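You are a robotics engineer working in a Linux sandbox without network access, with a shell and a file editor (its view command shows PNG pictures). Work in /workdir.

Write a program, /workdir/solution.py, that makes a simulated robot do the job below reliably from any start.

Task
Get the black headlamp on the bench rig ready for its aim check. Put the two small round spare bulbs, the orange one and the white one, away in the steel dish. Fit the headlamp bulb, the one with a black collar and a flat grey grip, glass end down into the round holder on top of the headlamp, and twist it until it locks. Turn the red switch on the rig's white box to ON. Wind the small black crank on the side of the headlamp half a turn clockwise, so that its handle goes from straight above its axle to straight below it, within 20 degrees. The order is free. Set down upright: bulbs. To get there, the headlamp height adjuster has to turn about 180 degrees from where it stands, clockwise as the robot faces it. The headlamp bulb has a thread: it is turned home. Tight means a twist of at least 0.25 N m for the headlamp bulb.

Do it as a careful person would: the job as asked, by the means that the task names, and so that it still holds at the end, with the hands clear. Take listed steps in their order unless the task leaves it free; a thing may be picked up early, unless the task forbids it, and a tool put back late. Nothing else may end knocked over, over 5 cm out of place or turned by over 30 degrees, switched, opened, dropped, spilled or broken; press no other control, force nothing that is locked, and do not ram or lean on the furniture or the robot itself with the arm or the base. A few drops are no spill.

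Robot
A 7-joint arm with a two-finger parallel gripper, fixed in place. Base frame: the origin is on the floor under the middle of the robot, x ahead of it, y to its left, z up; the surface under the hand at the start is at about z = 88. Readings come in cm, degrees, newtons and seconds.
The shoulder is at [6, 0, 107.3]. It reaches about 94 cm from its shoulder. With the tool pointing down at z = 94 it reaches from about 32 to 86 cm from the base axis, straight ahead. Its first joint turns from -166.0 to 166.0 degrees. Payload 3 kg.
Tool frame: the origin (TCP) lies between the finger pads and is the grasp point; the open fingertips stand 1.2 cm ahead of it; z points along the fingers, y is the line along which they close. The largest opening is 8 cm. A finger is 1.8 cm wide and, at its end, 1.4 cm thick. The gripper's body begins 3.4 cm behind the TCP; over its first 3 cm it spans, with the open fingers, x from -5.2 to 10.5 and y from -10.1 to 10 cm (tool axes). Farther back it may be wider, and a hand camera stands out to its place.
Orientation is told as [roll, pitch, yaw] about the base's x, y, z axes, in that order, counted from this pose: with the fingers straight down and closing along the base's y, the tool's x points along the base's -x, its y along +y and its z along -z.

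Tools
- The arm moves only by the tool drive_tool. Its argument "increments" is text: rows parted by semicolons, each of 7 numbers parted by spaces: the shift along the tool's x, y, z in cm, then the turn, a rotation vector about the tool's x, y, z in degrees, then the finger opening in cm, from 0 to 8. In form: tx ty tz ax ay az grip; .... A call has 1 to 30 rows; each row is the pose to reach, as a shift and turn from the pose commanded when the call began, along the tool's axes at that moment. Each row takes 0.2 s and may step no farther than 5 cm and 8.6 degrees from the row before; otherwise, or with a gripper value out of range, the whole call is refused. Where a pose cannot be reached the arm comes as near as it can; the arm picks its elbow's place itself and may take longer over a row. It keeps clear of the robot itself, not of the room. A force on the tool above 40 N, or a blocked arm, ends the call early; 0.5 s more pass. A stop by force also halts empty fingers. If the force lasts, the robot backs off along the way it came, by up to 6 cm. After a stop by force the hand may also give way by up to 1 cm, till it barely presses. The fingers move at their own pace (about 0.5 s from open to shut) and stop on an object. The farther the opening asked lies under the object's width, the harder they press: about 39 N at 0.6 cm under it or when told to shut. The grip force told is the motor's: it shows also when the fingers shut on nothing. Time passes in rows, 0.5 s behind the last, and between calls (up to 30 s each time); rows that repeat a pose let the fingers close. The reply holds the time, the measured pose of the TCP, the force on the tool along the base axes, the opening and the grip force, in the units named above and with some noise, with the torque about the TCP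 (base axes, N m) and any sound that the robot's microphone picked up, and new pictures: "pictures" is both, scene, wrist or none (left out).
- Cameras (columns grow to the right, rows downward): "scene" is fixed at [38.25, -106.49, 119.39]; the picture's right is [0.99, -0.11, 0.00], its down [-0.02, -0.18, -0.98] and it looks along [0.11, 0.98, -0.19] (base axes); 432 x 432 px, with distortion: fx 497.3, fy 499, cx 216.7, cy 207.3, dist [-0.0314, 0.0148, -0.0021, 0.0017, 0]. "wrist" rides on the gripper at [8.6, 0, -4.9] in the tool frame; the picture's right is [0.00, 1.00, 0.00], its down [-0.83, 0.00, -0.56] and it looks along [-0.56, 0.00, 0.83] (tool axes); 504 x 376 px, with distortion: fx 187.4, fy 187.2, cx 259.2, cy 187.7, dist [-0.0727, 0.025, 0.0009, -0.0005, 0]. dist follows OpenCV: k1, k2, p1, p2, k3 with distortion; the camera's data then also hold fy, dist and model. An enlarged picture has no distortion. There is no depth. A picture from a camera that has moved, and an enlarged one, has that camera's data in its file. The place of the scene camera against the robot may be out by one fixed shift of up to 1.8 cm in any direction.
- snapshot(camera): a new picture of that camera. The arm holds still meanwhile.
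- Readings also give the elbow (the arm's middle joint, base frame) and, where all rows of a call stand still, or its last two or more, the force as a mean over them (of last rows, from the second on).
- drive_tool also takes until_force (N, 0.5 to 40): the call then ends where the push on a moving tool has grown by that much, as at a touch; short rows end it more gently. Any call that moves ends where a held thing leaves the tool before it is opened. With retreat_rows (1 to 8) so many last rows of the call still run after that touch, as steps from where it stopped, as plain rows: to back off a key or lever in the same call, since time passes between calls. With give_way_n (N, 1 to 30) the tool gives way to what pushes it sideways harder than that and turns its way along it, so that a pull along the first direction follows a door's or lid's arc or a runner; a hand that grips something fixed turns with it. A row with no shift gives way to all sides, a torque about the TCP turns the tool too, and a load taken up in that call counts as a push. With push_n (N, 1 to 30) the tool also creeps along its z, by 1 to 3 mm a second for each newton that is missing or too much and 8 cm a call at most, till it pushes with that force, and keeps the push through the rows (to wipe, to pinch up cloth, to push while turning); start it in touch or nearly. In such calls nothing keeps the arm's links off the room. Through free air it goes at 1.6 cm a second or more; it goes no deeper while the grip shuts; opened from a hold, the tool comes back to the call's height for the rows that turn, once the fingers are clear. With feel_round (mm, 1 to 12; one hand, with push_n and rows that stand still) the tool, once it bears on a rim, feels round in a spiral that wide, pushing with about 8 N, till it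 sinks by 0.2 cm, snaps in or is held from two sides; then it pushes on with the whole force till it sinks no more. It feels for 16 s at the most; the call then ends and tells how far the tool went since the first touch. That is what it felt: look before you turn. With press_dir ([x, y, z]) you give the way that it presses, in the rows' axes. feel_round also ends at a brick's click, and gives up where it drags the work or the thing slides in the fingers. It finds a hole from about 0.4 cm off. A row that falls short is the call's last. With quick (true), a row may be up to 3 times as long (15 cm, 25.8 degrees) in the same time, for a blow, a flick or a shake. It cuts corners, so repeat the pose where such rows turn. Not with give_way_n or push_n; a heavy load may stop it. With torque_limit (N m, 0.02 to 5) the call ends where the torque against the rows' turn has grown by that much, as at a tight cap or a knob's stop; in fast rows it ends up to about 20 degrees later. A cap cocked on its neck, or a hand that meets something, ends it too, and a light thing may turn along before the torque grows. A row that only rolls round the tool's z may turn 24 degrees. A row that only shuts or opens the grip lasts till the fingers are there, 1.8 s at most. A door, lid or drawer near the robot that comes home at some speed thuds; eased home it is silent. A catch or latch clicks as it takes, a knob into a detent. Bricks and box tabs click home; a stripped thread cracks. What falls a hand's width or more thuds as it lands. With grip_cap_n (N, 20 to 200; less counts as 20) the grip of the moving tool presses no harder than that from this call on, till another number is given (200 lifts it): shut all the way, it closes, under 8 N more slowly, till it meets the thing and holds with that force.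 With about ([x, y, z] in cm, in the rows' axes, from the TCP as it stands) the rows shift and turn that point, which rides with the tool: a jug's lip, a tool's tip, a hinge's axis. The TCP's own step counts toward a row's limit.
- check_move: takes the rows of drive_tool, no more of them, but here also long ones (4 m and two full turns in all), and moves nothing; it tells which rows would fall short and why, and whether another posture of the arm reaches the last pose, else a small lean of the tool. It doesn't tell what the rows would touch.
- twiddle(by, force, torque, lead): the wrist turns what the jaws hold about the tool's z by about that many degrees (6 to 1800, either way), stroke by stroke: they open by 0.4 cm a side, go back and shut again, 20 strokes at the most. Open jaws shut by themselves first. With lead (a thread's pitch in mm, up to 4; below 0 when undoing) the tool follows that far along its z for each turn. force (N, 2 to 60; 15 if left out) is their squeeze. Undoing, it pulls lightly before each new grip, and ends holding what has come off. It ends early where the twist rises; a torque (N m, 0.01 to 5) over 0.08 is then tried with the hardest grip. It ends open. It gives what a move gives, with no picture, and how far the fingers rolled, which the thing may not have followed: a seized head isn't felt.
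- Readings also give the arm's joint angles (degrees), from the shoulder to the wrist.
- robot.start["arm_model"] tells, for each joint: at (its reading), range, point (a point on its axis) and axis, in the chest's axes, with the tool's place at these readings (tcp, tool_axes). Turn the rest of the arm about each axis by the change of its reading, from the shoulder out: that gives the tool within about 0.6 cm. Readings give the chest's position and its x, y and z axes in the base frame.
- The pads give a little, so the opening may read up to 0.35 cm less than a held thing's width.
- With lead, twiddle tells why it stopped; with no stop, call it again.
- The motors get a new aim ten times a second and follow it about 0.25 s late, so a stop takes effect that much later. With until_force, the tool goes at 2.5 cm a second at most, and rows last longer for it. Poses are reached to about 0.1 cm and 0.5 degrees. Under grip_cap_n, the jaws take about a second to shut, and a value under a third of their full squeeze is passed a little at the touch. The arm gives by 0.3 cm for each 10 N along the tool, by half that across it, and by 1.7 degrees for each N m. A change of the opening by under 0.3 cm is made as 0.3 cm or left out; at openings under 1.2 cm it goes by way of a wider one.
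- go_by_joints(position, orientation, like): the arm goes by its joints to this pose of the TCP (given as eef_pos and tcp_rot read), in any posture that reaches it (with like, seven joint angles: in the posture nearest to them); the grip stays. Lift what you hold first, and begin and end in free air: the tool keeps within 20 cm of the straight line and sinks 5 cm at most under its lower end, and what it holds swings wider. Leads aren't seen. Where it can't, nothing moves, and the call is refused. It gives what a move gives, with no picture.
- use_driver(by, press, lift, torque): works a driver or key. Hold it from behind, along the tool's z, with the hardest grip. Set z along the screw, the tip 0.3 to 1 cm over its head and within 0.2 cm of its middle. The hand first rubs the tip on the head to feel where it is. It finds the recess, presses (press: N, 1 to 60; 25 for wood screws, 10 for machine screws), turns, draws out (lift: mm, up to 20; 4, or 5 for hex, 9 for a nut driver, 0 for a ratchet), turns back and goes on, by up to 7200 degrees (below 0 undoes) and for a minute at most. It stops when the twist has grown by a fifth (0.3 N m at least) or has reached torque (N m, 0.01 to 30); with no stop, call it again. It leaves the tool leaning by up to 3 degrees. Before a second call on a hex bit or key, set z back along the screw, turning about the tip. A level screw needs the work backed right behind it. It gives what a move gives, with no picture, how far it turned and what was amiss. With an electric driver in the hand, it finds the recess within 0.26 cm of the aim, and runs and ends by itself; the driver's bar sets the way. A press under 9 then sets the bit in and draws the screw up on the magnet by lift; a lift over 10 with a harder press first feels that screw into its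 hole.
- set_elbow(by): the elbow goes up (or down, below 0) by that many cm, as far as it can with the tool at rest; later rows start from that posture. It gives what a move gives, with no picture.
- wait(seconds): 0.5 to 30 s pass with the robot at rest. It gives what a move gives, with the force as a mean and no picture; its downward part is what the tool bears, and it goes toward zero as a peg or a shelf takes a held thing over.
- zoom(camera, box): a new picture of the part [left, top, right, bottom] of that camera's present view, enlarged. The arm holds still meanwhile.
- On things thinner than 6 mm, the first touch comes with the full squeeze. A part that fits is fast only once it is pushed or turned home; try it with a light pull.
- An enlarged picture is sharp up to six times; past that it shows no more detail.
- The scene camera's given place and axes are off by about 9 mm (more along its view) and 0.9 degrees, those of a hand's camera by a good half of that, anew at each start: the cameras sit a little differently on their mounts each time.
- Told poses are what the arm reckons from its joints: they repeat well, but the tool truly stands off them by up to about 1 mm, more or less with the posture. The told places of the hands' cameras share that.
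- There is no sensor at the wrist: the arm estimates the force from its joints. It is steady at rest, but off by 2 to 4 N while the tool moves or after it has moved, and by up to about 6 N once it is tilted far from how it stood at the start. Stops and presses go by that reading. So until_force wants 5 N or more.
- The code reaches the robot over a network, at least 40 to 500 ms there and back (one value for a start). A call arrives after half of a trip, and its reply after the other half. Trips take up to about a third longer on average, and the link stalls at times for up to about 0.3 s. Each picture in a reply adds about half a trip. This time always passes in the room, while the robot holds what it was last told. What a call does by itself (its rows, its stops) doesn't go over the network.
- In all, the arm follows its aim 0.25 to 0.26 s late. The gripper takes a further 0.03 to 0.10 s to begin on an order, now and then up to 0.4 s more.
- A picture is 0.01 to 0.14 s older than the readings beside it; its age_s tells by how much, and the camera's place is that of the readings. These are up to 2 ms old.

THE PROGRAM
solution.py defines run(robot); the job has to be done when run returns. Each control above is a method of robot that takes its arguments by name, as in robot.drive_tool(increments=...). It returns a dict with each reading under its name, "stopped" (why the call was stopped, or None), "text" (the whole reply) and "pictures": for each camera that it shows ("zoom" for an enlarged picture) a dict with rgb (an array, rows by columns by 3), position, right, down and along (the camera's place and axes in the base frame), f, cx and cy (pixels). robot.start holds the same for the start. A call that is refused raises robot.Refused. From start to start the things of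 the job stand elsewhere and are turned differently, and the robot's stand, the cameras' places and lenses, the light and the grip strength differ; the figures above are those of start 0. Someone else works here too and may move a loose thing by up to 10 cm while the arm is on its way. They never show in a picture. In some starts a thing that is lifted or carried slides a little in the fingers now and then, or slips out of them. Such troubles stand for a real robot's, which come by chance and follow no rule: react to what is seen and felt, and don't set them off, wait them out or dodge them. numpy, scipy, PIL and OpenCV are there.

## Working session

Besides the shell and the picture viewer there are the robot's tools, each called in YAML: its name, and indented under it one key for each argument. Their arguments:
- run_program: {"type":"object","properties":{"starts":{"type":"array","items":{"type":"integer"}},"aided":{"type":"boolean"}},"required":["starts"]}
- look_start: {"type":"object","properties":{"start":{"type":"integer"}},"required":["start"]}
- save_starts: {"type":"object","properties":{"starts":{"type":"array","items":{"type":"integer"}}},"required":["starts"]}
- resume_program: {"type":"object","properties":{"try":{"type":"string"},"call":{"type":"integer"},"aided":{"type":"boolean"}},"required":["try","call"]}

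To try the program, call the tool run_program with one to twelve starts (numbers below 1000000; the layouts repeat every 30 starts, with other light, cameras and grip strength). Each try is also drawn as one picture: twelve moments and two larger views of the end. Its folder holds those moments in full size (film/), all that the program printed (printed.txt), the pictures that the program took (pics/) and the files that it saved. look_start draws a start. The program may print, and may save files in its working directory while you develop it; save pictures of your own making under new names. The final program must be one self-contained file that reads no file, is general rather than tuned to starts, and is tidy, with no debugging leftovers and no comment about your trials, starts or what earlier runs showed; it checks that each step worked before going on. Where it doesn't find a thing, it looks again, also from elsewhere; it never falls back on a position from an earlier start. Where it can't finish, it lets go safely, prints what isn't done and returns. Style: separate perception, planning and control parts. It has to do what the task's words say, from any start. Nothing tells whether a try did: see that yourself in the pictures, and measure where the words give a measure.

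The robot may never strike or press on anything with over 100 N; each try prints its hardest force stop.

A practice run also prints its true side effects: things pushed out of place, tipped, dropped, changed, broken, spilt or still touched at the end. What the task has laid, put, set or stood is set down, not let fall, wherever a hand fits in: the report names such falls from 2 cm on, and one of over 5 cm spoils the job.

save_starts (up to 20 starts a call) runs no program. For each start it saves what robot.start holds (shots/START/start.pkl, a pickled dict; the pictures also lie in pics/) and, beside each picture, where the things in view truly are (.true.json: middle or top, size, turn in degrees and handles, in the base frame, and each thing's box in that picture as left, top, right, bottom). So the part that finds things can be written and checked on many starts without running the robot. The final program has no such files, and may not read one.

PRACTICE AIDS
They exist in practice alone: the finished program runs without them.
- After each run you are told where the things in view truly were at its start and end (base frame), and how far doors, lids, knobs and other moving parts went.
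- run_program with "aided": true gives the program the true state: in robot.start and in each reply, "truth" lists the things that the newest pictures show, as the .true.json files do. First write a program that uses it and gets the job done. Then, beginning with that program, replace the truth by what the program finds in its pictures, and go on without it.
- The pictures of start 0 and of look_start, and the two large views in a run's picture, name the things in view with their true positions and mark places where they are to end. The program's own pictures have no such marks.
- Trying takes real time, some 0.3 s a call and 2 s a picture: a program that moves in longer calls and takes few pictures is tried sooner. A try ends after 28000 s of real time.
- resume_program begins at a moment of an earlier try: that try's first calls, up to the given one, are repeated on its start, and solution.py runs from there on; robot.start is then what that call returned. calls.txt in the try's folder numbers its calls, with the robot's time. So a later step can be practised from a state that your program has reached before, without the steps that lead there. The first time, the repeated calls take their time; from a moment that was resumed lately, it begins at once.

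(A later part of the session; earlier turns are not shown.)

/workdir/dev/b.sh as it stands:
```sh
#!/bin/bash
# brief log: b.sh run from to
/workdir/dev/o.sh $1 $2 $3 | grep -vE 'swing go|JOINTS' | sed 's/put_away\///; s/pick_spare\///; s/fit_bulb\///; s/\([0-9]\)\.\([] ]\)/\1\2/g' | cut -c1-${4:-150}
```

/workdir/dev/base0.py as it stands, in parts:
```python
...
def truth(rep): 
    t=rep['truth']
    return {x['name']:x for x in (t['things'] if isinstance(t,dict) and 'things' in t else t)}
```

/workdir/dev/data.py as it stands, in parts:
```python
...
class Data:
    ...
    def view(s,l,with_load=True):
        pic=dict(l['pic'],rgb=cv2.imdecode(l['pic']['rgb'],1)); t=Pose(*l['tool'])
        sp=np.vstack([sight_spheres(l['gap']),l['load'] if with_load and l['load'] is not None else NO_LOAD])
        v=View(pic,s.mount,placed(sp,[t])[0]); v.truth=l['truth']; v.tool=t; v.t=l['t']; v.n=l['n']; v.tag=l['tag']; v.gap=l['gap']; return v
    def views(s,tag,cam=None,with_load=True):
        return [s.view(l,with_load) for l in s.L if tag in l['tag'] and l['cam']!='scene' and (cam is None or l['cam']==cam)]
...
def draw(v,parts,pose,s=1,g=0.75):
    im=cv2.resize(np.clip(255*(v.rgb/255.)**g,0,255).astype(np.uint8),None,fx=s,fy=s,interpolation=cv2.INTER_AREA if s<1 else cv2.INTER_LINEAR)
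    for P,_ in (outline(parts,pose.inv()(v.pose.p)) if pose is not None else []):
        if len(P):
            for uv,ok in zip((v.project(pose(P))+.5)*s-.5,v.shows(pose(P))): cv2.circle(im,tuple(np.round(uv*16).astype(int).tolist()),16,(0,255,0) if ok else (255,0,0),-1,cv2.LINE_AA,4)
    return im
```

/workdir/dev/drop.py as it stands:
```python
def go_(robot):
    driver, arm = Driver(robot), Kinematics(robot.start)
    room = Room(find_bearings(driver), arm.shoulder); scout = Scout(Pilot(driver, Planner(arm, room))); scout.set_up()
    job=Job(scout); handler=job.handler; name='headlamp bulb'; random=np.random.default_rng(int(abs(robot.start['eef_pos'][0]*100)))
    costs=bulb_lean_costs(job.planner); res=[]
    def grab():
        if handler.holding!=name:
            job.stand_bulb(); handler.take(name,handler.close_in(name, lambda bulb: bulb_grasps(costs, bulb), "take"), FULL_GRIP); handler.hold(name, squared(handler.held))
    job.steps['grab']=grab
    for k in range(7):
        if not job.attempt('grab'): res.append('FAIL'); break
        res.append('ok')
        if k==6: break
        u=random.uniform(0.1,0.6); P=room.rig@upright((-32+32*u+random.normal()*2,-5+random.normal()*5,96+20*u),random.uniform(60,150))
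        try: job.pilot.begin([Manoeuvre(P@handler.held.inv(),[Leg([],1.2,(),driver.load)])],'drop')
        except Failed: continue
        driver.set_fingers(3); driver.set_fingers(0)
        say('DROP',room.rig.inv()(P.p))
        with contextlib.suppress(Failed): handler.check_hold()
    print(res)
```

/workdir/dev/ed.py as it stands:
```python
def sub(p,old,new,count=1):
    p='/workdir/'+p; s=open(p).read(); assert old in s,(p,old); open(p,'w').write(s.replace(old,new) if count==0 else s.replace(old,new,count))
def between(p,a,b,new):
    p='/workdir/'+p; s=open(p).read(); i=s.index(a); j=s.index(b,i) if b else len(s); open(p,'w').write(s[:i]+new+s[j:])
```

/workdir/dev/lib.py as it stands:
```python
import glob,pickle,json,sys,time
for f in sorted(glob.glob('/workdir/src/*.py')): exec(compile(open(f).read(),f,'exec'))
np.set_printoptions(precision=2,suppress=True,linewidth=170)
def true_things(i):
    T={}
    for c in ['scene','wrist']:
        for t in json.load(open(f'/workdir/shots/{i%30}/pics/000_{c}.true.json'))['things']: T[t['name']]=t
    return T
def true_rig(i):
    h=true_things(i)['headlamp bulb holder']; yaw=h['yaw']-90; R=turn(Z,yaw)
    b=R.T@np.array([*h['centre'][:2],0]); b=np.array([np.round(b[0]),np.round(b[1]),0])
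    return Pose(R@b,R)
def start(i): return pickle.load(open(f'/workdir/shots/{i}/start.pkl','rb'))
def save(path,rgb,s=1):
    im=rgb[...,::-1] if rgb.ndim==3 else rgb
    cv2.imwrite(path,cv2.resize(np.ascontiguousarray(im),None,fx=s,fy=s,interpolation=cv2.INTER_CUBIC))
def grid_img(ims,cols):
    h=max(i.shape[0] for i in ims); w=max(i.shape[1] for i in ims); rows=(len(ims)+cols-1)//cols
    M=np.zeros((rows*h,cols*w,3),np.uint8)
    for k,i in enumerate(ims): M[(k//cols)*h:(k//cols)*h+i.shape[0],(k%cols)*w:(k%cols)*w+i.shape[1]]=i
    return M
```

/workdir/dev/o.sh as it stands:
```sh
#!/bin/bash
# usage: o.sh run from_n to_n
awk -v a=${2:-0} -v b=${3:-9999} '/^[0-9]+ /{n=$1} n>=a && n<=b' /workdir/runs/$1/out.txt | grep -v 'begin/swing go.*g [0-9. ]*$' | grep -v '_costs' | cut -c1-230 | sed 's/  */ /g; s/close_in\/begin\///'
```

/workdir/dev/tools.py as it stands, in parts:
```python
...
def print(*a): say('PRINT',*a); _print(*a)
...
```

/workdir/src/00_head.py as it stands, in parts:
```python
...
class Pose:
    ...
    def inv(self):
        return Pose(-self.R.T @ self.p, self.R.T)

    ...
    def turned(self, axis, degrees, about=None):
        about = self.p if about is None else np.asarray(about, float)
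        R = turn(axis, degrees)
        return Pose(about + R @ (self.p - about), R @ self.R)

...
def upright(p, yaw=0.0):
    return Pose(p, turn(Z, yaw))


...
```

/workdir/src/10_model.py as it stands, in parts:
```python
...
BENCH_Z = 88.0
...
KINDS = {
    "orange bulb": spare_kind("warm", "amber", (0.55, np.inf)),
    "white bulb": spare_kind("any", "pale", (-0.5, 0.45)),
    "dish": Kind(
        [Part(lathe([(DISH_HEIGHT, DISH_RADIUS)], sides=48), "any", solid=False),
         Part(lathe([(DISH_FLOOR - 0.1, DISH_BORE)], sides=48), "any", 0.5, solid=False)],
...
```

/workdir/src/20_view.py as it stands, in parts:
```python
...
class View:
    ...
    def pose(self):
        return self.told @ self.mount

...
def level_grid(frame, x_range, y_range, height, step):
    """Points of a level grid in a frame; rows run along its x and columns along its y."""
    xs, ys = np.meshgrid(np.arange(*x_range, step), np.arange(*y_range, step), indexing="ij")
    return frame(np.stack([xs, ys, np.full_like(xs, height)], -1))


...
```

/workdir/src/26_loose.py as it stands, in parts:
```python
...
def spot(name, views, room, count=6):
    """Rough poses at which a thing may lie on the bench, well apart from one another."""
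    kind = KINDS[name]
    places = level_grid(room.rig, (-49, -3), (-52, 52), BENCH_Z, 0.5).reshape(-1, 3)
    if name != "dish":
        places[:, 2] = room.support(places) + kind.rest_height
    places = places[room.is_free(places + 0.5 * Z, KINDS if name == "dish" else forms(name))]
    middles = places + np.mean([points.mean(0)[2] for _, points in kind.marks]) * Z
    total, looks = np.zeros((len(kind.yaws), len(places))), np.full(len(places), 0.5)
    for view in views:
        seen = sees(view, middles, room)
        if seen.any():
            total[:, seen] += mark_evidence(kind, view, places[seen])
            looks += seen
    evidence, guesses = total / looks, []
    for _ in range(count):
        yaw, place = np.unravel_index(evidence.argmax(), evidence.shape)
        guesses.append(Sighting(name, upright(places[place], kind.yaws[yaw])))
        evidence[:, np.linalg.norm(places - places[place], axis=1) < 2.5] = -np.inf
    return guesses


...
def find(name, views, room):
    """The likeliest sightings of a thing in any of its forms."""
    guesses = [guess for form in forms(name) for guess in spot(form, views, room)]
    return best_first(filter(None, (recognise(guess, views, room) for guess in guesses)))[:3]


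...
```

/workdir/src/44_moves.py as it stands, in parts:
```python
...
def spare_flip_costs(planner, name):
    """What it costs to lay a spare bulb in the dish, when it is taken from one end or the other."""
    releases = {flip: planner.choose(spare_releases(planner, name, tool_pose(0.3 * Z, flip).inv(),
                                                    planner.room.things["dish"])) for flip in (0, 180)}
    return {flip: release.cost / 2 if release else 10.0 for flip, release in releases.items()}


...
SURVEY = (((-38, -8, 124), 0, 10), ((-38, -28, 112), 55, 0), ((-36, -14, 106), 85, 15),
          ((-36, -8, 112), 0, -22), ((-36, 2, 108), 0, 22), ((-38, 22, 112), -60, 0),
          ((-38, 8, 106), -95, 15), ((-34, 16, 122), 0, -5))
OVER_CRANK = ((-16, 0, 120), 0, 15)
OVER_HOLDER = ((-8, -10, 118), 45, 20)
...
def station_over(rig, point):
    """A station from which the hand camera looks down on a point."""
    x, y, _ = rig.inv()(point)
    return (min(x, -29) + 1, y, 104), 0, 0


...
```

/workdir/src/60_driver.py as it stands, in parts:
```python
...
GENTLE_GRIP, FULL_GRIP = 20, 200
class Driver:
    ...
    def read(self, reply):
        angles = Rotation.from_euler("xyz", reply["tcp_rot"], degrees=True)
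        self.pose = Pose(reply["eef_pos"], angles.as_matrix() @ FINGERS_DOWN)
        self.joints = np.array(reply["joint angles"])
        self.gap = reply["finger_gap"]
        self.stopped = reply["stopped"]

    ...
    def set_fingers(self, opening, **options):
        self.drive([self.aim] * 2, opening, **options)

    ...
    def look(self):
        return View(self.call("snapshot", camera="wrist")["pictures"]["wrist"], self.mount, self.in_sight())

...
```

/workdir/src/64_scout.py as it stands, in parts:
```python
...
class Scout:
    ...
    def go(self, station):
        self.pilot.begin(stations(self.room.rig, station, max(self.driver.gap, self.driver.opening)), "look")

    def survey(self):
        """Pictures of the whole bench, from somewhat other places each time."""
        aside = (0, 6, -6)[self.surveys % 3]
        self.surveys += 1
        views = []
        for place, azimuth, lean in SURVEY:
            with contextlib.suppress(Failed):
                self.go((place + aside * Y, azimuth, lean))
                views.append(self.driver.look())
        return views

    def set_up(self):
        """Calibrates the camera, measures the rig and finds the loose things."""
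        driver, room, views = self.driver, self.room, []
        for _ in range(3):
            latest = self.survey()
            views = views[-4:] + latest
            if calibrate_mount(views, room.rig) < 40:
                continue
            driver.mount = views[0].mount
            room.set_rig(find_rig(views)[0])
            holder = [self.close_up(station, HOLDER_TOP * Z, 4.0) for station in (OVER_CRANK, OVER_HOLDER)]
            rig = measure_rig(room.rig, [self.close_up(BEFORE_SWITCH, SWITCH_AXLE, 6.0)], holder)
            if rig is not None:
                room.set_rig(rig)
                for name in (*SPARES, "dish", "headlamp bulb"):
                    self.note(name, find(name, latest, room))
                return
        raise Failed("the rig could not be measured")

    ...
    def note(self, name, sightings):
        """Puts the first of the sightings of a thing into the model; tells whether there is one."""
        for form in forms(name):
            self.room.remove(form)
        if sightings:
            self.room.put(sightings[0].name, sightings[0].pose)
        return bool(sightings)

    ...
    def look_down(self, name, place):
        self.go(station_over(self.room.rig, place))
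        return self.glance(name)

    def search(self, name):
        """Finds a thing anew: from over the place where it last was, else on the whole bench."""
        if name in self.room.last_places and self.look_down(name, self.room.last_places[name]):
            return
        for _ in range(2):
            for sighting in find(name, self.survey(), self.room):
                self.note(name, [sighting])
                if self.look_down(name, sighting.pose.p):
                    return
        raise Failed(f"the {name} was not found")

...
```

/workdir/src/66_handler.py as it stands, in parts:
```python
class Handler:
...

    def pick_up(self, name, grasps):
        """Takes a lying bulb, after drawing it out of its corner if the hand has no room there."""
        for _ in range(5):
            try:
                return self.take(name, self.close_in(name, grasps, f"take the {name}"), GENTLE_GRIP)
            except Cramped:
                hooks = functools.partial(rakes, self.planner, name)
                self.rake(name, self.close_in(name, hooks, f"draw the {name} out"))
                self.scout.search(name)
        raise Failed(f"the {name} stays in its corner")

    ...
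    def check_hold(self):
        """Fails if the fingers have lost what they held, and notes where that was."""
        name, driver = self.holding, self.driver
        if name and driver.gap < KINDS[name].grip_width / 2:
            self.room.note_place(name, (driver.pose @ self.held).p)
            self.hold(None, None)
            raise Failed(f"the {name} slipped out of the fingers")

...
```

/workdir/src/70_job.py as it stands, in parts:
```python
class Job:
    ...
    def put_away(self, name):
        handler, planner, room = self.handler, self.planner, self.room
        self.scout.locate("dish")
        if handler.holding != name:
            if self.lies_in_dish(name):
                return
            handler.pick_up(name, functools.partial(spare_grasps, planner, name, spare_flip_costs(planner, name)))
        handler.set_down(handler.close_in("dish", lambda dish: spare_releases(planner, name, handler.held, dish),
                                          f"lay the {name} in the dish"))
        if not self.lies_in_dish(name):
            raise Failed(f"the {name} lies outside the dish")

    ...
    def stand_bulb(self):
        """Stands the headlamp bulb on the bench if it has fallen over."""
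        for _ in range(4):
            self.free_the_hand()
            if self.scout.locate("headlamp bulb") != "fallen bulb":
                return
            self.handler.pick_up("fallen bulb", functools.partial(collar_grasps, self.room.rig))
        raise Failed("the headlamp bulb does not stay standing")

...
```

run_program:
  starts: [19,22]
  aided: true

```text
start 19: the program ran to its end; ended at 616 s after 372 calls; force stops 0; side effects: headlamp bulb tipped; headlamp bulb on the floor; picture: runs/022_start19/film.png
truly, at the start (base frame, cm): indicator bulb middle [13.1, 35.6, 89.2], turned -59.0 degrees; steel parts dish middle [58.4, 4.0, 90.1], turned -179.0 degrees; brake light bulb middle [12.7, 52.5, 89.2], turned 86.0 degrees; headlamp bulb holder middle [61.5, 47.4, 106.4], turned 135.0 degrees; headlamp rig switch middle [74.7, 12.5, 96.0], turned to 0.0 degrees (shut 0.0, open 90.0); headlamp height adjuster middle [50.6, 35.1, 101.3], turned to -0.0 degrees (shut 0.0, open 360.0)
truly, at the end (base frame, cm): indicator bulb middle [13.1, 35.6, 89.2], turned -59.0 degrees; steel parts dish middle [58.4, 4.0, 90.1], turned -179.0 degrees; brake light bulb middle [12.7, 52.5, 89.2], turned 86.0 degrees; headlamp bulb holder middle [61.5, 47.4, 106.4], turned 135.0 degrees; headlamp rig switch middle [74.7, 12.5, 96.0], turned to 0.0 degrees (shut 0.0, open 90.0); headlamp height adjuster middle [50.6, 35.1, 101.3], turned to -0.0 degrees (shut 0.0, open 360.0); belt tension knob middle [23.1, 57.1, 106.0], turned to -0.0 degrees (shut 0.0, open 90.0); alternator rig switch middle [23.1, 57.1, 97.0], turned to 0.0 degrees (shut 0.0, open 90.0); rig alternator pulley middle [17.0, 75.0, 99.5], turned to 0.0 degrees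 (shut 0.0, open 360.0); alternator load dial middle [29.8, 50.3, 97.0], turned to 0.0 degrees (shut 0.0, open 120.0); belt guard middle [6.6, 79.7, 102.3], turned to 0.0 degrees (shut 0.0, open 100.0); alternator side of the belt middle [12.7, 78.5, 102.6], turned to -0.0 degrees (shut 0.0, open 13.0); belt jockey roller middle [9.7, 83.3, 100.6], slid to -0.0 (shut 0.0, open 2.5); rig motor pulley middle [1.4, 90.5, 100.0], turned to 0.0 degrees (shut 0.0, open 360.0)
truly, parts that move: headlamp rig switch turns from 0 (shut) to 90 (open) degrees: 0 at the start, 0 to 0 on the way, 0 at the end; headlamp height adjuster turns from 0 (shut) to 360 (open) degrees: -0 at the start, -0 to -0 on the way, -0 at the end; headlamp reflector turns from 0 (shut) to 360 (open) degrees: -0 at the start, -0 to -0 on the way, -0 at the end; battery load tester load 10 s button slides from 0 (shut) to 6 (open) mm: -0 at the start, -0 to -0 on the way, -0 at the end; alternator load dial turns from 0 (shut) to 120 (open) degrees: 0 at the start, 0 to 0 on the way, 0 at the end; belt tension knob turns from 0 (shut) to 90 (open) degrees: -0 at the start, -0 to -0 on the way, -0 at the end; alternator rig switch turns from 0 (shut) to 90 (open) degrees: 0 at the start, 0 to 0 on the way, 0 at the end; rig alternator pulley turns from 0 (shut) to 360 (open) degrees: 0 at the start, 0 to 0 on the way, 0 at the end
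Trying to grab: the headlamp bulb was not found.
Trying to grab: the headlamp bulb was not found.
Trying to grab: the headlamp bulb was not found.
['ok', 'ok', 'ok', 'FAIL']
tilts {'o': 0, 'w': 0, 'd': 0, 'h': 83}

start 22: the program ran to its end; ended at 511 s after 315 calls; force stops 0; side effects: headlamp bulb tipped; picture: runs/022_start22/film.png
truly, at the start (base frame, cm): indicator bulb middle [65.8, -1.6, 89.2], turned -124.0 degrees; steel parts dish middle [51.3, -34.2, 90.1], turned 11.0 degrees; brake light bulb middle [55.0, 12.6, 89.2], turned -48.0 degrees; headlamp bulb holder middle [87.0, 5.0, 106.4], turned 90.0 degrees; headlamp rig switch middle [71.7, -29.0, 96.0], turned to 0.0 degrees (shut 0.0, open 90.0); headlamp height adjuster middle [70.6, 4.0, 101.3], turned to -0.0 degrees (shut 0.0, open 360.0); headlamp bulb middle [55.0, 0.0, 91.1], turned -90.0 degrees; headlamp reflector middle [84.3, -4.4, 99.0], turned to -0.0 degrees (shut 0.0, open 360.0)
truly, at the end (base frame, cm): indicator bulb middle [65.8, -1.6, 89.2], turned -124.0 degrees; steel parts dish middle [51.3, -34.2, 90.1], turned 11.0 degrees; brake light bulb middle [55.0, 12.6, 89.2], turned -48.0 degrees; headlamp bulb holder middle [87.0, 5.0, 106.4], turned 90.0 degrees; headlamp rig switch middle [71.7, -29.0, 96.0], turned to 0.0 degrees (shut 0.0, open 90.0); headlamp height adjuster middle [70.6, 4.0, 101.3], turned to 0.2 degrees (shut 0.0, open 360.0); alternator rig switch middle [66.7, 39.0, 97.0], turned to 0.0 degrees (shut 0.0, open 90.0); headlamp bulb middle [40.3, 64.4, 90.0], turned -64.0 degrees; alternator load dial middle [66.7, 29.5, 97.0], turned to 0.0 degrees (shut 0.0, open 120.0); belt guard middle [70.9, 66.7, 102.3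], turned to 0.0 degrees (shut 0.0, open 100.0); alternator side of the belt middle [74.5, 61.5, 102.6], turned to -0.0 degrees (shut 0.0, open 13.0); belt jockey roller middle [75.7, 67.0, 100.6], slid to -0.0 (shut 0.0, open 2.5); bulb drawer middle [58.2, 42.0, 68.7], slid to 0.0 (shut 0.0, open 40.0); rig motor pulley middle [75.0, 78.0, 100.0], turned to 0.0 degrees (shut 0.0, open 360.0)
truly, parts that move: headlamp rig switch turns from 0 (shut) to 90 (open) degrees: 0 at the start, 0 to 0 on the way, 0 at the end; headlamp height adjuster turns from 0 (shut) to 360 (open) degrees: -0 at the start, -0 to 0.2 on the way, 0.2 at the end; headlamp reflector turns from 0 (shut) to 360 (open) degrees: -0 at the start, -0 to -0 on the way, 0 at the end; pulley drawer slides from 0 (shut) to 400 (open) mm: 0 at the start, 0 to 0 on the way, 0 at the end; alternator load dial turns from 0 (shut) to 120 (open) degrees: 0 at the start, 0 to 0 on the way, 0 at the end; belt tension knob turns from 0 (shut) to 90 (open) degrees: -0 at the start, -0 to -0 on the way, -0 at the end; alternator rig switch turns from 0 (shut) to 90 (open) degrees: 0 at the start, 0 to 0 on the way, 0 at the end; rig alternator pulley turns from 0 (shut) to 360 (open) degrees: 0 at the start, 0 to 0 on the way, 0 at the end
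Trying to grab: the headlamp bulb was not found.
Trying to grab: the headlamp bulb was not found.
Trying to grab: the headlamp bulb was not found.
['ok', 'FAIL']
tilts {'o': 0, 'w': 0, 'd': 0, 'h': 90}
```

```bash
cd /workdir && dev/b.sh 022_start19 40 200 170 | grep -v 'set_fingers' | head -75; echo; dev/b.sh 022_start22 40 100 170 | grep -v 'set_fingers' | head -30
```

```text
 NOTE headlamp bulb [-31.97 -5.14 88 ] 91 err [0.11 0.02 0 ] 1 tilt 0 q ['h0.64']
45 83s grab/take/reach dr [-31.92 -5.13 93.4 ] az91 l20 F [ 0 -0 2] T [-0.13 0.01 0.17] g 4.0 0.2
47 87s grab/take/back_out dr [-31.96 -5.14 100.5 ] az91 l20 F [-0 -1 0] T [ 0.14 0 -0.01] g 1.21 38.6
 plan ['begin'] c0.0 cl3.7
DROP [-27.79 -2.76 99.31]
 NOTE headlamp bulb None None q []
 NOTE headlamp bulb [-27.9 -2.65 88 ] 120 err [ 0.04 -0.03 0 ] -3 tilt 0 q ['h0.59']
 NOTE headlamp bulb [-27.84 -2.64 88 ] 123 err [0.07 0.03 0 ] -0 tilt 0 q ['h0.53']
 plan ['close_in', 'begin'] c1.7 cl1.2
 NOTE headlamp bulb [-27.81 -2.65 88 ] 124 err [0.09 0.05 0 ] 0 tilt 0 q ['h0.67']
86 153s grab/take/reach dr [-27.84 -2.58 93.52] az-56 l28 F [-0 -0 2] T [0.05 0.22 0.14] g 4.0 0.1
88 158s grab/take/back_out dr [-27.72 -2.69 100.47] az-56 l28 F [ 1 -0 -0] T [-0.11 0.12 0 ] g 1.21 39.1
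 plan ['begin'] c1.5 cl2.9
 plan ['begin'] c0.0 cl4.7
DROP [-26.2 -8.37 99.63]
 NOTE headlamp bulb [-18.12 -13.13 89.95] -91 FALLEN err [0.06 0.09 0.05] pitch 12 tilt 90 q ['f0.36']
 plan ['close_in', 'begin'] None
 plan ['close_in', 'begin'] c0.8 cl1.1
 NOTE fallen bulb [-18.24 -13.26 90 ] -78 FALLEN err [ 0.06 -0.08 0.1 ] pitch -1 tilt 90 q ['f0.53']
 plan ['close_in', 'begin'] c0.3 cl1.2
 NOTE fallen bulb [-18.27 -13.25 89.97] -79 FALLEN err [ 0.04 -0.1 0.07] pitch -1 tilt 90 q ['f0.53']
106 191s grab/stand_bulb/pick_up/rake/reach dr [-20.97 -13.47 93.71] az89 l19 F [ 0 -1 2] T [-0.01 -0.06 0.11] g 7.96 0.0
107 194s grab/stand_bulb/pick_up/rake dr [-20.87 -13.56 91.99] az89 l19 F [ 0 -1 1] T [0.06 0.16 0.1 ] g 7.96 0.3 stopped in row 11: the force on the tool changed by as m
108 201s grab/stand_bulb/pick_up/rake dr [-29.84 -13.45 92.03] az89 l19 F [ 1 -0 4] T [ 0.01 -0.18 0.16] g 7.97 0.6
109 204s grab/stand_bulb/pick_up/rake dr [-33.07 -13.44 92.02] az89 l19 F [ 2 -0 4] T [-0 0.08 0.17] g 7.97 0.9
110 206s grab/stand_bulb/pick_up/rake dr [-33.11 -13.4 95.91] az89 l19 F [ 1 -2 2] T [0.28 0.11 0.26] g 7.96 0.2
 NOTE fallen bulb [-30.35 -13.17 89.96] -72 FALLEN err [-0.01 -0.03 0.06] pitch -3 tilt 90 q ['f0.43']
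 plan ['close_in', 'begin'] c6.3 cl1.2
 NOTE fallen bulb [-30.3 -13.22 89.96] -71 FALLEN err [ 0.06 -0.03 0.06] pitch 0 tilt 90 q ['f0.51']
120 224s grab/stand_bulb/pick_up/take/reach dr [-30.32 -13.2 90.51] az-71 l1 F [-0 -1 2] T [-0.03 -0.08 0.07] g 5.56 0.1
122 228s grab/stand_bulb/pick_up/take/back_out dr [-30.44 -13.18 97.64] az-71 l1 F [-1 -0 1] T [ 0.03 -0.13 0.02] g 3.81 18.4
 plan ['lay_aside', 'begin'] c10.0 cl2.7
127 244s grab/stand_bulb/free_the_hand/lay_aside/set_down dr [-32.94 4.94 91.03] az90 l0 F [-0 -1 1] T [0.06 0.02 0.12] g 3.81 18.2 stopped in row 30: the force on the to
128 245s grab/stand_bulb/free_the_hand/lay_aside/set_down dr [-32.94 4.94 91.03] az90 l0 F [-0 -1 1] T [0.08 0.01 0.12] g 3.81 18.2
130 249s grab/stand_bulb/free_the_hand/lay_aside/set_down dr [-33 4.99 97.65] az90 l1 F [-1 -1 -1] T [ 0.04 -0.16 0.09] g 5.9 0.0
 NOTE headlamp bulb [-32.9 4.87 89.95] 90 FALLEN err [0.09 0 0.05] pitch -0 tilt 90 q ['f0.49']
 plan ['close_in', 'begin'] c1.3 cl1.0
 NOTE fallen bulb [-33.02 4.87 89.96] 89 FALLEN err [ 0 -0.09 0.06] pitch -4 tilt 90 q ['f0.50', 'f0.50']
145 272s grab/stand_bulb/pick_up/take/reach dr [-33 5.34 90.33] az90 l54 F [ 1 -1 2] T [ 0.15 0.18 -0.22] g 5.51 0.1
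147 276s grab/stand_bulb/pick_up/take/back_out dr [-33 5.6 95.16] az90 l53 F [-1 -1 -0] T [ 0.08 -0.06 -0.09] g 2.38 0.0 stopped in row 6: the held thing left the tool; t
 plan ['lay_aside', 'begin'] c0.5 cl1.2
152 289s grab/stand_bulb/free_the_hand/lay_aside/set_down dr [-33.02 9.6 91.26] az90 l40 F [-0 -1 4] T [-0.16 -0.06 0.15] g 0.0 29.1
153 290s grab/stand_bulb/free_the_hand/lay_aside/set_down dr [-33.03 9.6 91.27] az90 l40 F [-0 -1 4] T [-0.18 -0.06 0.15] g 0.0 28.8
154 291s grab/stand_bulb/free_the_hand/lay_aside/set_down dr [-33.03 9.6 91.27] az90 l40 F [-0 -1 4] T [-0.18 -0.06 0.18] g 0.0 29.3
 NOTE headlamp bulb None None q []
 NOTE headlamp bulb [-39.07 43.34 88 ] 155 err [10.88 36.65 0.8 ] -43 tilt 83 q ['h0.45']
 NOTE headlamp bulb None None q []
 NOTE headlamp bulb [-39.61 45.64 89.99] -105 FALLEN err [-29.24 28.07 -0.11] pitch 22 tilt 83 q ['f0.43']
 NOTE headlamp bulb None None q []
 NOTE headlamp bulb [-41.67 41.36 89.96] -179 FALLEN err [-27.7 23.58 -0.14] pitch -8 tilt 83 q ['f0.37']
 NOTE headlamp bulb None None q []

41 83s grab/take/reach dr [-31.96 -5.19 93.49] az90 l35 F [-0 -1 -0] T [ 0.09 -0.03 0.22] g 4.0 0.0
43 86s grab/take/back_out dr [-32.01 -5.25 100.52] az90 l35 F [-2 -3 -2] T [ 0.4 -0.13 -0.17] g 1.2 30.1
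 plan ['begin'] c0.0 cl4.2
DROP [-16.35 1.74 107.52]
 NOTE headlamp bulb None None q []
 NOTE headlamp bulb [-38.96 44.53 88 ] 125 err [16.6 0.77 0.7 ] 9 tilt 90 q ['h0.40']
 NOTE headlamp bulb None None q []
 NOTE headlamp bulb [-41.71 41.91 89.96] -176 FALLEN err [ 5.22 -17.19 -0.04] pitch -11 tilt 90 q ['f0.36']
 NOTE headlamp bulb None None q []
 NOTE headlamp bulb [-8.68 5.23 91.51] 128 FALLEN err [ 38.07 -54.03 1.51] pitch 28 tilt 90 q ['f0.34']
 NOTE headlamp bulb None None q []
```

```bash
cd /workdir && cat > /tmp/a.py <<'E'
exec(open('/workdir/dev/data.py').read())
D=Data('022_start19'); ims=[]
for l in D.L:
    if 140<=l['n']<=175 and l['cam']!='scene':
        v=D.view(l); t=v.truth['headlamp bulb']; print(v.n,v.tag[-30:],D.rig.inv()(t['centre']),t['tilt'])
        if len(ims)<5: ims.append(draw(v,[],None,1))
D=Data('022_start22')
ims.append(draw(D.views('look_down/glance/look')[1],[],None,1))
save('/tmp/a.png',grid_img(ims,3))
E
python3 /tmp/a.py; dev/o.sh 022_start19 145 156 | cut -c1-260
```

```text
140 b/pick_up/close_in/glance/look [-32.95   4.98  89.9 ] 90
141 e_in/glance/close_look/enlarge [-32.95   4.98  89.9 ] 90
142 e_in/glance/close_look/enlarge [-32.95   4.98  89.9 ] 90
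143 e_in/glance/close_look/enlarge [-32.95   4.98  89.9 ] 90
158 e/search/look_down/glance/look [-38.53   5.19  90.1 ] 83
161 bulb/locate/search/survey/look [-38.53   5.19  90.1 ] 83
164 bulb/locate/search/survey/look [-38.53   5.19  90.1 ] 83
166 bulb/locate/search/survey/look [-38.53   5.19  90.1 ] 83
169 bulb/locate/search/survey/look [-38.53   5.19  90.1 ] 83
172 bulb/locate/search/survey/look [-38.53   5.19  90.1 ] 83
175 bulb/locate/search/survey/look [-38.53   5.19  90.1 ] 83
145 272s grab/stand_bulb/pick_up/take/reach dr [-33. 5.34 90.33] az90 l54 F [ 1. -1. 2.] T [ 0.15 0.18 -0.22] g 5.51 0.1
146 274s grab/stand_bulb/pick_up/take/set_fingers dr [-33.01 5.35 90.33] az90 l54 F [ 1. -1. 2.] T [ 0.17 0.16 -0.2 ] g 3.83 18.9
147 276s grab/stand_bulb/pick_up/take/back_out dr [-33. 5.6 95.16] az90 l53 F [-1. -1. -0.] T [ 0.08 -0.06 -0.09] g 2.38 0.0 stopped in row 6: the held thing left the tool; the commanded pose is now the measured one
 plan ['lay_aside', 'begin'] c0.5 cl1.2
148 278s grab/stand_bulb/free_the_hand/lay_aside/begin/swing/swing go [-32.98 5.66 111.25] az90 l53 F [1. 0. 0.] T [-0.09 0.11 -0.15] g 0.0 29.4 heard: thud
149 279s grab/stand_bulb/free_the_hand/lay_aside/begin/swing/swing go [-36.51 7.51 102.82] az93 l26 F [ 1. -3. 2.] T [0.21 0.13 0.03] g 0.0 29.3
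150 281s grab/stand_bulb/free_the_hand/lay_aside/begin/swing/swing go [-36.41 10.4 99.46] az99 l22 F [ 0. -2. 2.] T [ 0.01 -0.08 -0.04] g 0.0 29.4
151 282s grab/stand_bulb/free_the_hand/lay_aside/begin/swing/swing go [-32.96 9.58 98.74] az90 l40 F [-0. 1. 2.] T [-0.13 0.05 0.2 ] g 0.0 29.5
152 289s grab/stand_bulb/free_the_hand/lay_aside/set_down dr [-33.02 9.6 91.26] az90 l40 F [-0. -1. 4.] T [-0.16 -0.06 0.15] g 0.0 29.1
153 290s grab/stand_bulb/free_the_hand/lay_aside/set_down dr [-33.03 9.6 91.27] az90 l40 F [-0. -1. 4.] T [-0.18 -0.06 0.15] g 0.0 28.8
154 291s grab/stand_bulb/free_the_hand/lay_aside/set_down dr [-33.03 9.6 91.27] az90 l40 F [-0. -1. 4.] T [-0.18 -0.06 0.18] g 0.0 29.3
155 293s grab/stand_bulb/locate/search/look_down/go/begin/swing/swing go [-33.12 10.61 95.03] az67 l30 F [ 0. -1. 3.] T [-0.06 -0.06 0.09] g 0.0 29.0
156 296s grab/stand_bulb/locate/search/look_down/go/begin/swing/swing go [-32.73 10.62 99.15] az33 l17 F [-0. 1. 1.] T [-0.19 -0.16 0.12] g 0.0 29.2
```

View /tmp/a.png

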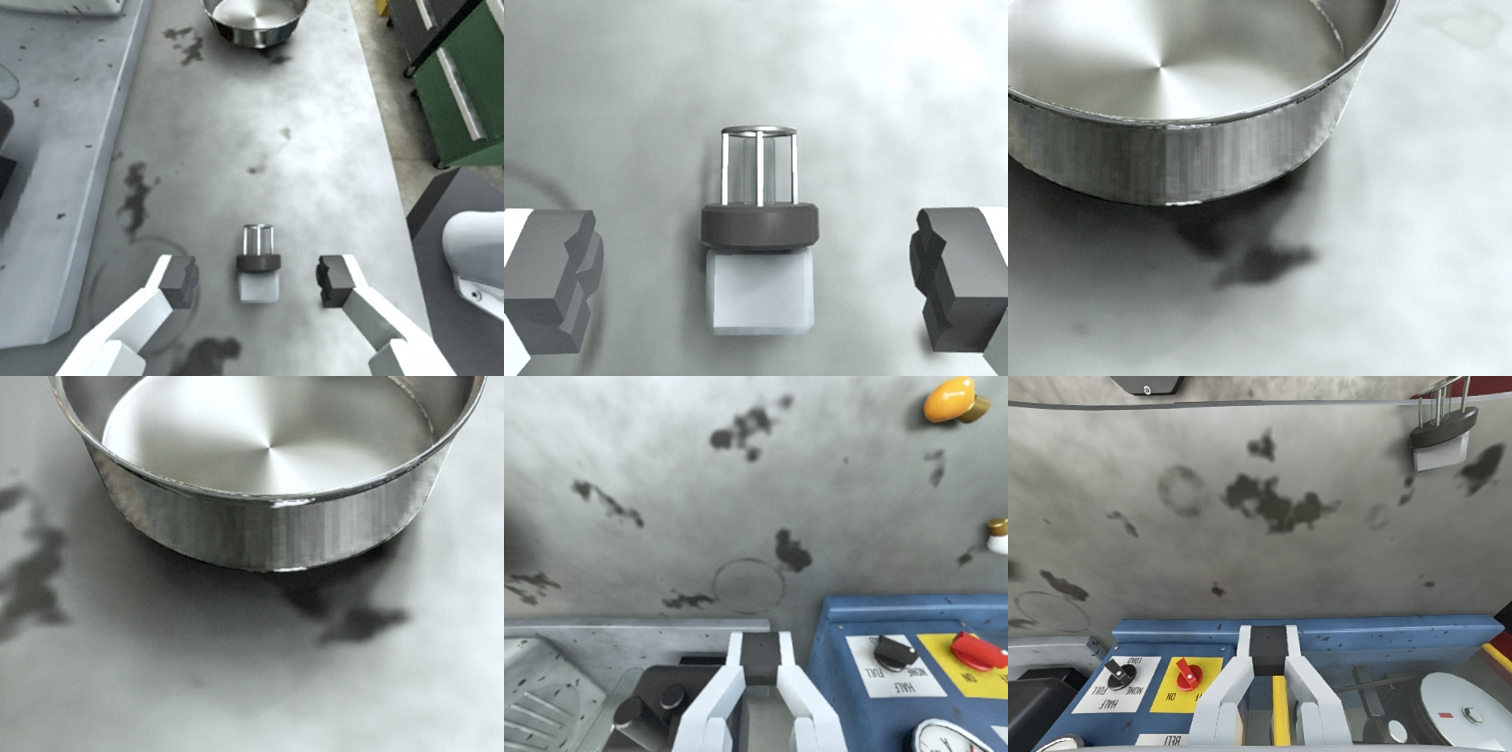

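```bash
cd /workdir && python3 - <<'E'
exec(open('/workdir/dev/ed.py').read())
sub('src/26_loose.py','''    places = level_grid(room.rig, (-49, -3), (-52, 52), BENCH_Z, 0.5).reshape(-1, 3)
''','''    eyes = room.rig.inv()([view.pose.p for view in views])[:, 1]
    places = level_grid(room.rig, (-49, -3), (eyes.min() - 25, eyes.max() + 25), BENCH_Z, 0.5).reshape(-1, 3)
''')
sub('src/44_moves.py','''OVER_CRANK =''','''OUTSKIRTS = (((-38, 38, 116), 0, 0), ((-38, 56, 118), 30, 0), ((-24, 12, 112), 0, 10),
             ((-24, -18, 112), 0, 10), ((-36, -38, 112), 0, 0), ((-36, -56, 114), -30, 0))
OVER_CRANK =''')
s='src/64_scout.py'
between(s,'    def survey(','    def set_up','''    def survey(self, tour=SURVEY):
        """Pictures from a tour of stations, and from somewhat other places each time."""
        aside = (0, 6, -6)[self.surveys % 3]
        self.surveys += tour is SURVEY
        views = []
        for place, azimuth, lean in tour:
            with contextlib.suppress(Failed):
                self.go((place + aside * Y, azimuth, lean))
                views.append(self.driver.look())
        return views or [self.driver.look()]

''')
sub(s,'''        for _ in range(2):
            for sighting in find(name, self.survey(), self.room):
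                self.note(name, [sighting])
                if self.look_down(name, sighting.pose.p):
                    return
''','''        for tour in (SURVEY, OUTSKIRTS):
            for sighting in find(name, self.survey(tour), self.room):
                self.note(name, [sighting])
                if self.look_down(name, sighting.pose.p):
                    return
''')
sub(s,'''        self.go(station_over(self.room.rig, place))
        return''','''        with contextlib.suppress(Failed):
            self.go(station_over(self.room.rig, place))
        return''')
h='src/66_handler.py'
sub(h,'''        if name and driver.gap < KINDS[name].grip_width / 2:
''','''        if name and driver.stopped:
            driver.set_fingers(0)
        if name and driver.gap < 0.5:
''')
sub(h,'def pick_up(self, name, grasps):','def pick_up(self, name, grasps, squeeze):')
sub(h,'f"take the {name}"), GENTLE_GRIP)','f"take the {name}"), squeeze)')
j='src/70_job.py'
sub(j,'''            handler.pick_up(name, functools.partial(spare_grasps, planner, name, spare_flip_costs(planner, name)))
''','''            grasps = functools.partial(spare_grasps, planner, name, spare_flip_costs(planner, name))
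            handler.pick_up(name, grasps, GENTLE_GRIP)
''')
sub(j,'functools.partial(collar_grasps, self.room.rig))','functools.partial(collar_grasps, self.room.rig), FULL_GRIP)')
sub('dev/drop.py','u=random.uniform(0.1,0.6); P=room.rig@upright((-32+32*u+random.normal()*2,-5+random.normal()*5,96+20*u),random.uniform(60,150))','P=room.rig@upright((-27+random.normal()*2,-5+random.normal()*8,97+random.uniform(0,5)),random.uniform(60,150)); P=P.turned([*random.normal(size=2),0],22)')
E
dev/mk.sh dev/drop.py
```

```text
unknown names: set()
EXC <run_path>.Failed: drive_tool was refused ('smoke')
```

run_program:
  starts: [22,3]
  aided: true

```text
start 22: the program ran to its end; ended at 494 s after 270 calls; force stops 0; side effects: headlamp bulb tipped; picture: runs/023_start22/film.png
truly, at the start (base frame, cm): indicator bulb middle [65.8, -1.6, 89.2], turned -124.0 degrees; steel parts dish middle [51.3, -34.2, 90.1], turned 11.0 degrees; brake light bulb middle [55.0, 12.6, 89.2], turned -48.0 degrees; headlamp bulb holder middle [87.0, 5.0, 106.4], turned 90.0 degrees; headlamp rig switch middle [71.7, -29.0, 96.0], turned to 0.0 degrees (shut 0.0, open 90.0); headlamp height adjuster middle [70.6, 4.0, 101.3], turned to -0.0 degrees (shut 0.0, open 360.0); headlamp bulb middle [55.0, 0.0, 91.1], turned -90.0 degrees; headlamp reflector middle [84.3, -4.4, 99.0], turned to -0.0 degrees (shut 0.0, open 360.0)
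truly, at the end (base frame, cm): indicator bulb middle [66.9, -0.8, 89.2], turned -131.0 degrees; steel parts dish middle [51.3, -34.2, 90.1], turned 11.0 degrees; brake light bulb middle [55.0, 12.6, 89.2], turned -48.0 degrees; headlamp bulb holder middle [87.0, 5.0, 106.4], turned 90.0 degrees; headlamp rig switch middle [71.7, -29.0, 96.0], turned to 0.0 degrees (shut 0.0, open 90.0); headlamp height adjuster middle [70.6, 4.0, 101.3], turned to -0.0 degrees (shut 0.0, open 360.0); headlamp bulb middle [63.2, 8.8, 90.0], turned -30.0 degrees; alternator load dial middle [66.7, 29.5, 97.0], turned to 0.0 degrees (shut 0.0, open 120.0); headlamp reflector middle [84.3, -4.4, 99.0], turned to -0.0 degrees (shut 0.0, open 360.0); pulley drawer middle [58.2, -10.0, 68.7], slid to 0.0 (shut 0.0, open 40.0)
truly, parts that move: headlamp rig switch turns from 0 (shut) to 90 (open) degrees: 0 at the start, 0 to 0 on the way, 0 at the end; headlamp height adjuster turns from 0 (shut) to 360 (open) degrees: -0 at the start, -0 to -0 on the way, -0 at the end; headlamp reflector turns from 0 (shut) to 360 (open) degrees: -0 at the start, -0 to -0 on the way, -0 at the end; battery load tester load 10 s button slides from 0 (shut) to 6 (open) mm: -0 at the start, -0 to -0 on the way, -0 at the end; pulley drawer slides from 0 (shut) to 400 (open) mm: 0 at the start, 0 to 0 on the way, 0 at the end; alternator load dial turns from 0 (shut) to 120 (open) degrees: 0 at the start, 0 to 0 on the way, 0 at the end; belt tension knob turns from 0 (shut) to 90 (open) degrees: -0 at the start, -0 to -0 on the way, -0 at the end; alternator rig switch turns from 0 (shut) to 90 (open) degrees: 0 at the start, 0 to 0 on the way, 0 at the end
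Trying to grab: the hand has no room to draw the fallen bulb out.
Trying to grab: the hand has no room to draw the fallen bulb out.
Trying to grab: the hand has no room to draw the fallen bulb out.
['ok', 'ok', 'ok', 'ok', 'FAIL']
tilts {'o': 0, 'w': 0, 'd': 0, 'h': 90}

start 3: the program ran to its end; ended at 592 s after 405 calls; force stops 0; side effects: headlamp bulb tipped; picture: runs/023_start3/film.png
truly, at the start (base frame, cm): indicator bulb middle [18.2, 47.7, 89.2], turned 60.0 degrees; steel parts dish middle [53.2, 16.8, 90.1], turned 47.0 degrees; brake light bulb middle [32.0, 42.1, 89.2], turned 90.0 degrees; headlamp bulb holder middle [65.1, 50.9, 106.4], turned 135.0 degrees; headlamp rig switch middle [78.3, 16.0, 96.0], turned to 0.0 degrees (shut 0.0, open 90.0); headlamp height adjuster middle [54.2, 38.6, 101.3], turned to -0.0 degrees (shut 0.0, open 360.0); headlamp bulb middle [46.0, 24.7, 91.1], turned -45.0 degrees; belt tension knob middle [26.7, 60.6, 106.0], turned to -0.0 degrees (shut 0.0, open 90.0); alternator load dial middle [33.4, 53.9, 97.0], turned to 0.0 degrees (shut 0.0, open 120.0)
truly, at the end (base frame, cm): indicator bulb middle [18.2, 47.7, 89.2], turned 60.0 degrees; steel parts dish middle [53.1, 16.8, 90.1], turned 47.0 degrees; brake light bulb middle [32.0, 42.1, 89.2], turned 90.0 degrees; headlamp rig switch middle [78.3, 16.0, 96.0], turned to 0.0 degrees (shut 0.0, open 90.0); headlamp height adjuster middle [54.2, 38.6, 101.3], turned to -0.0 degrees (shut 0.0, open 360.0); headlamp bulb middle [69.0, 36.0, 92.0], turned -83.0 degrees; headlamp reflector middle [69.8, 42.3, 99.0], turned to -0.0 degrees (shut 0.0, open 360.0); pulley drawer middle [55.3, 19.9, 68.7], slid to 0.0 (shut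 0.0, open 40.0); alternator load dial middle [33.4, 53.9, 97.0], turned to 0.0 degrees (shut 0.0, open 120.0)
truly, parts that move: headlamp rig switch turns from 0 (shut) to 90 (open) degrees: 0 at the start, 0 to 0 on the way, 0 at the end; headlamp height adjuster turns from 0 (shut) to 360 (open) degrees: -0 at the start, -0 to -0 on the way, -0 at the end; belt tension knob turns from 0 (shut) to 90 (open) degrees: -0 at the start, -0 to -0 on the way, -0 at the end; alternator load dial turns from 0 (shut) to 120 (open) degrees: 0 at the start, 0 to 0 on the way, 0 at the end; headlamp reflector turns from 0 (shut) to 360 (open) degrees: -0 at the start, -0 to -0 on the way, -0 at the end; battery load tester load 10 s button slides from 0 (shut) to 6 (open) mm: -0 at the start, -0 to -0 on the way, -0 at the end; pulley drawer slides from 0 (shut) to 400 (open) mm: 0 at the start, 0 to 0 on the way, 0 at the end; alternator rig switch turns from 0 (shut) to 90 (open) degrees: 0 at the start, 0 to 0 on the way, 0 at the end
Trying to grab: the fallen bulb was not found.
Trying to grab: the hand met something on its way in.
Trying to grab: the hand has no room to draw the fallen bulb out.
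['ok', 'ok', 'ok', 'FAIL']
tilts {'o': 0, 'w': 0, 'd': 0, 'h': 93}
```

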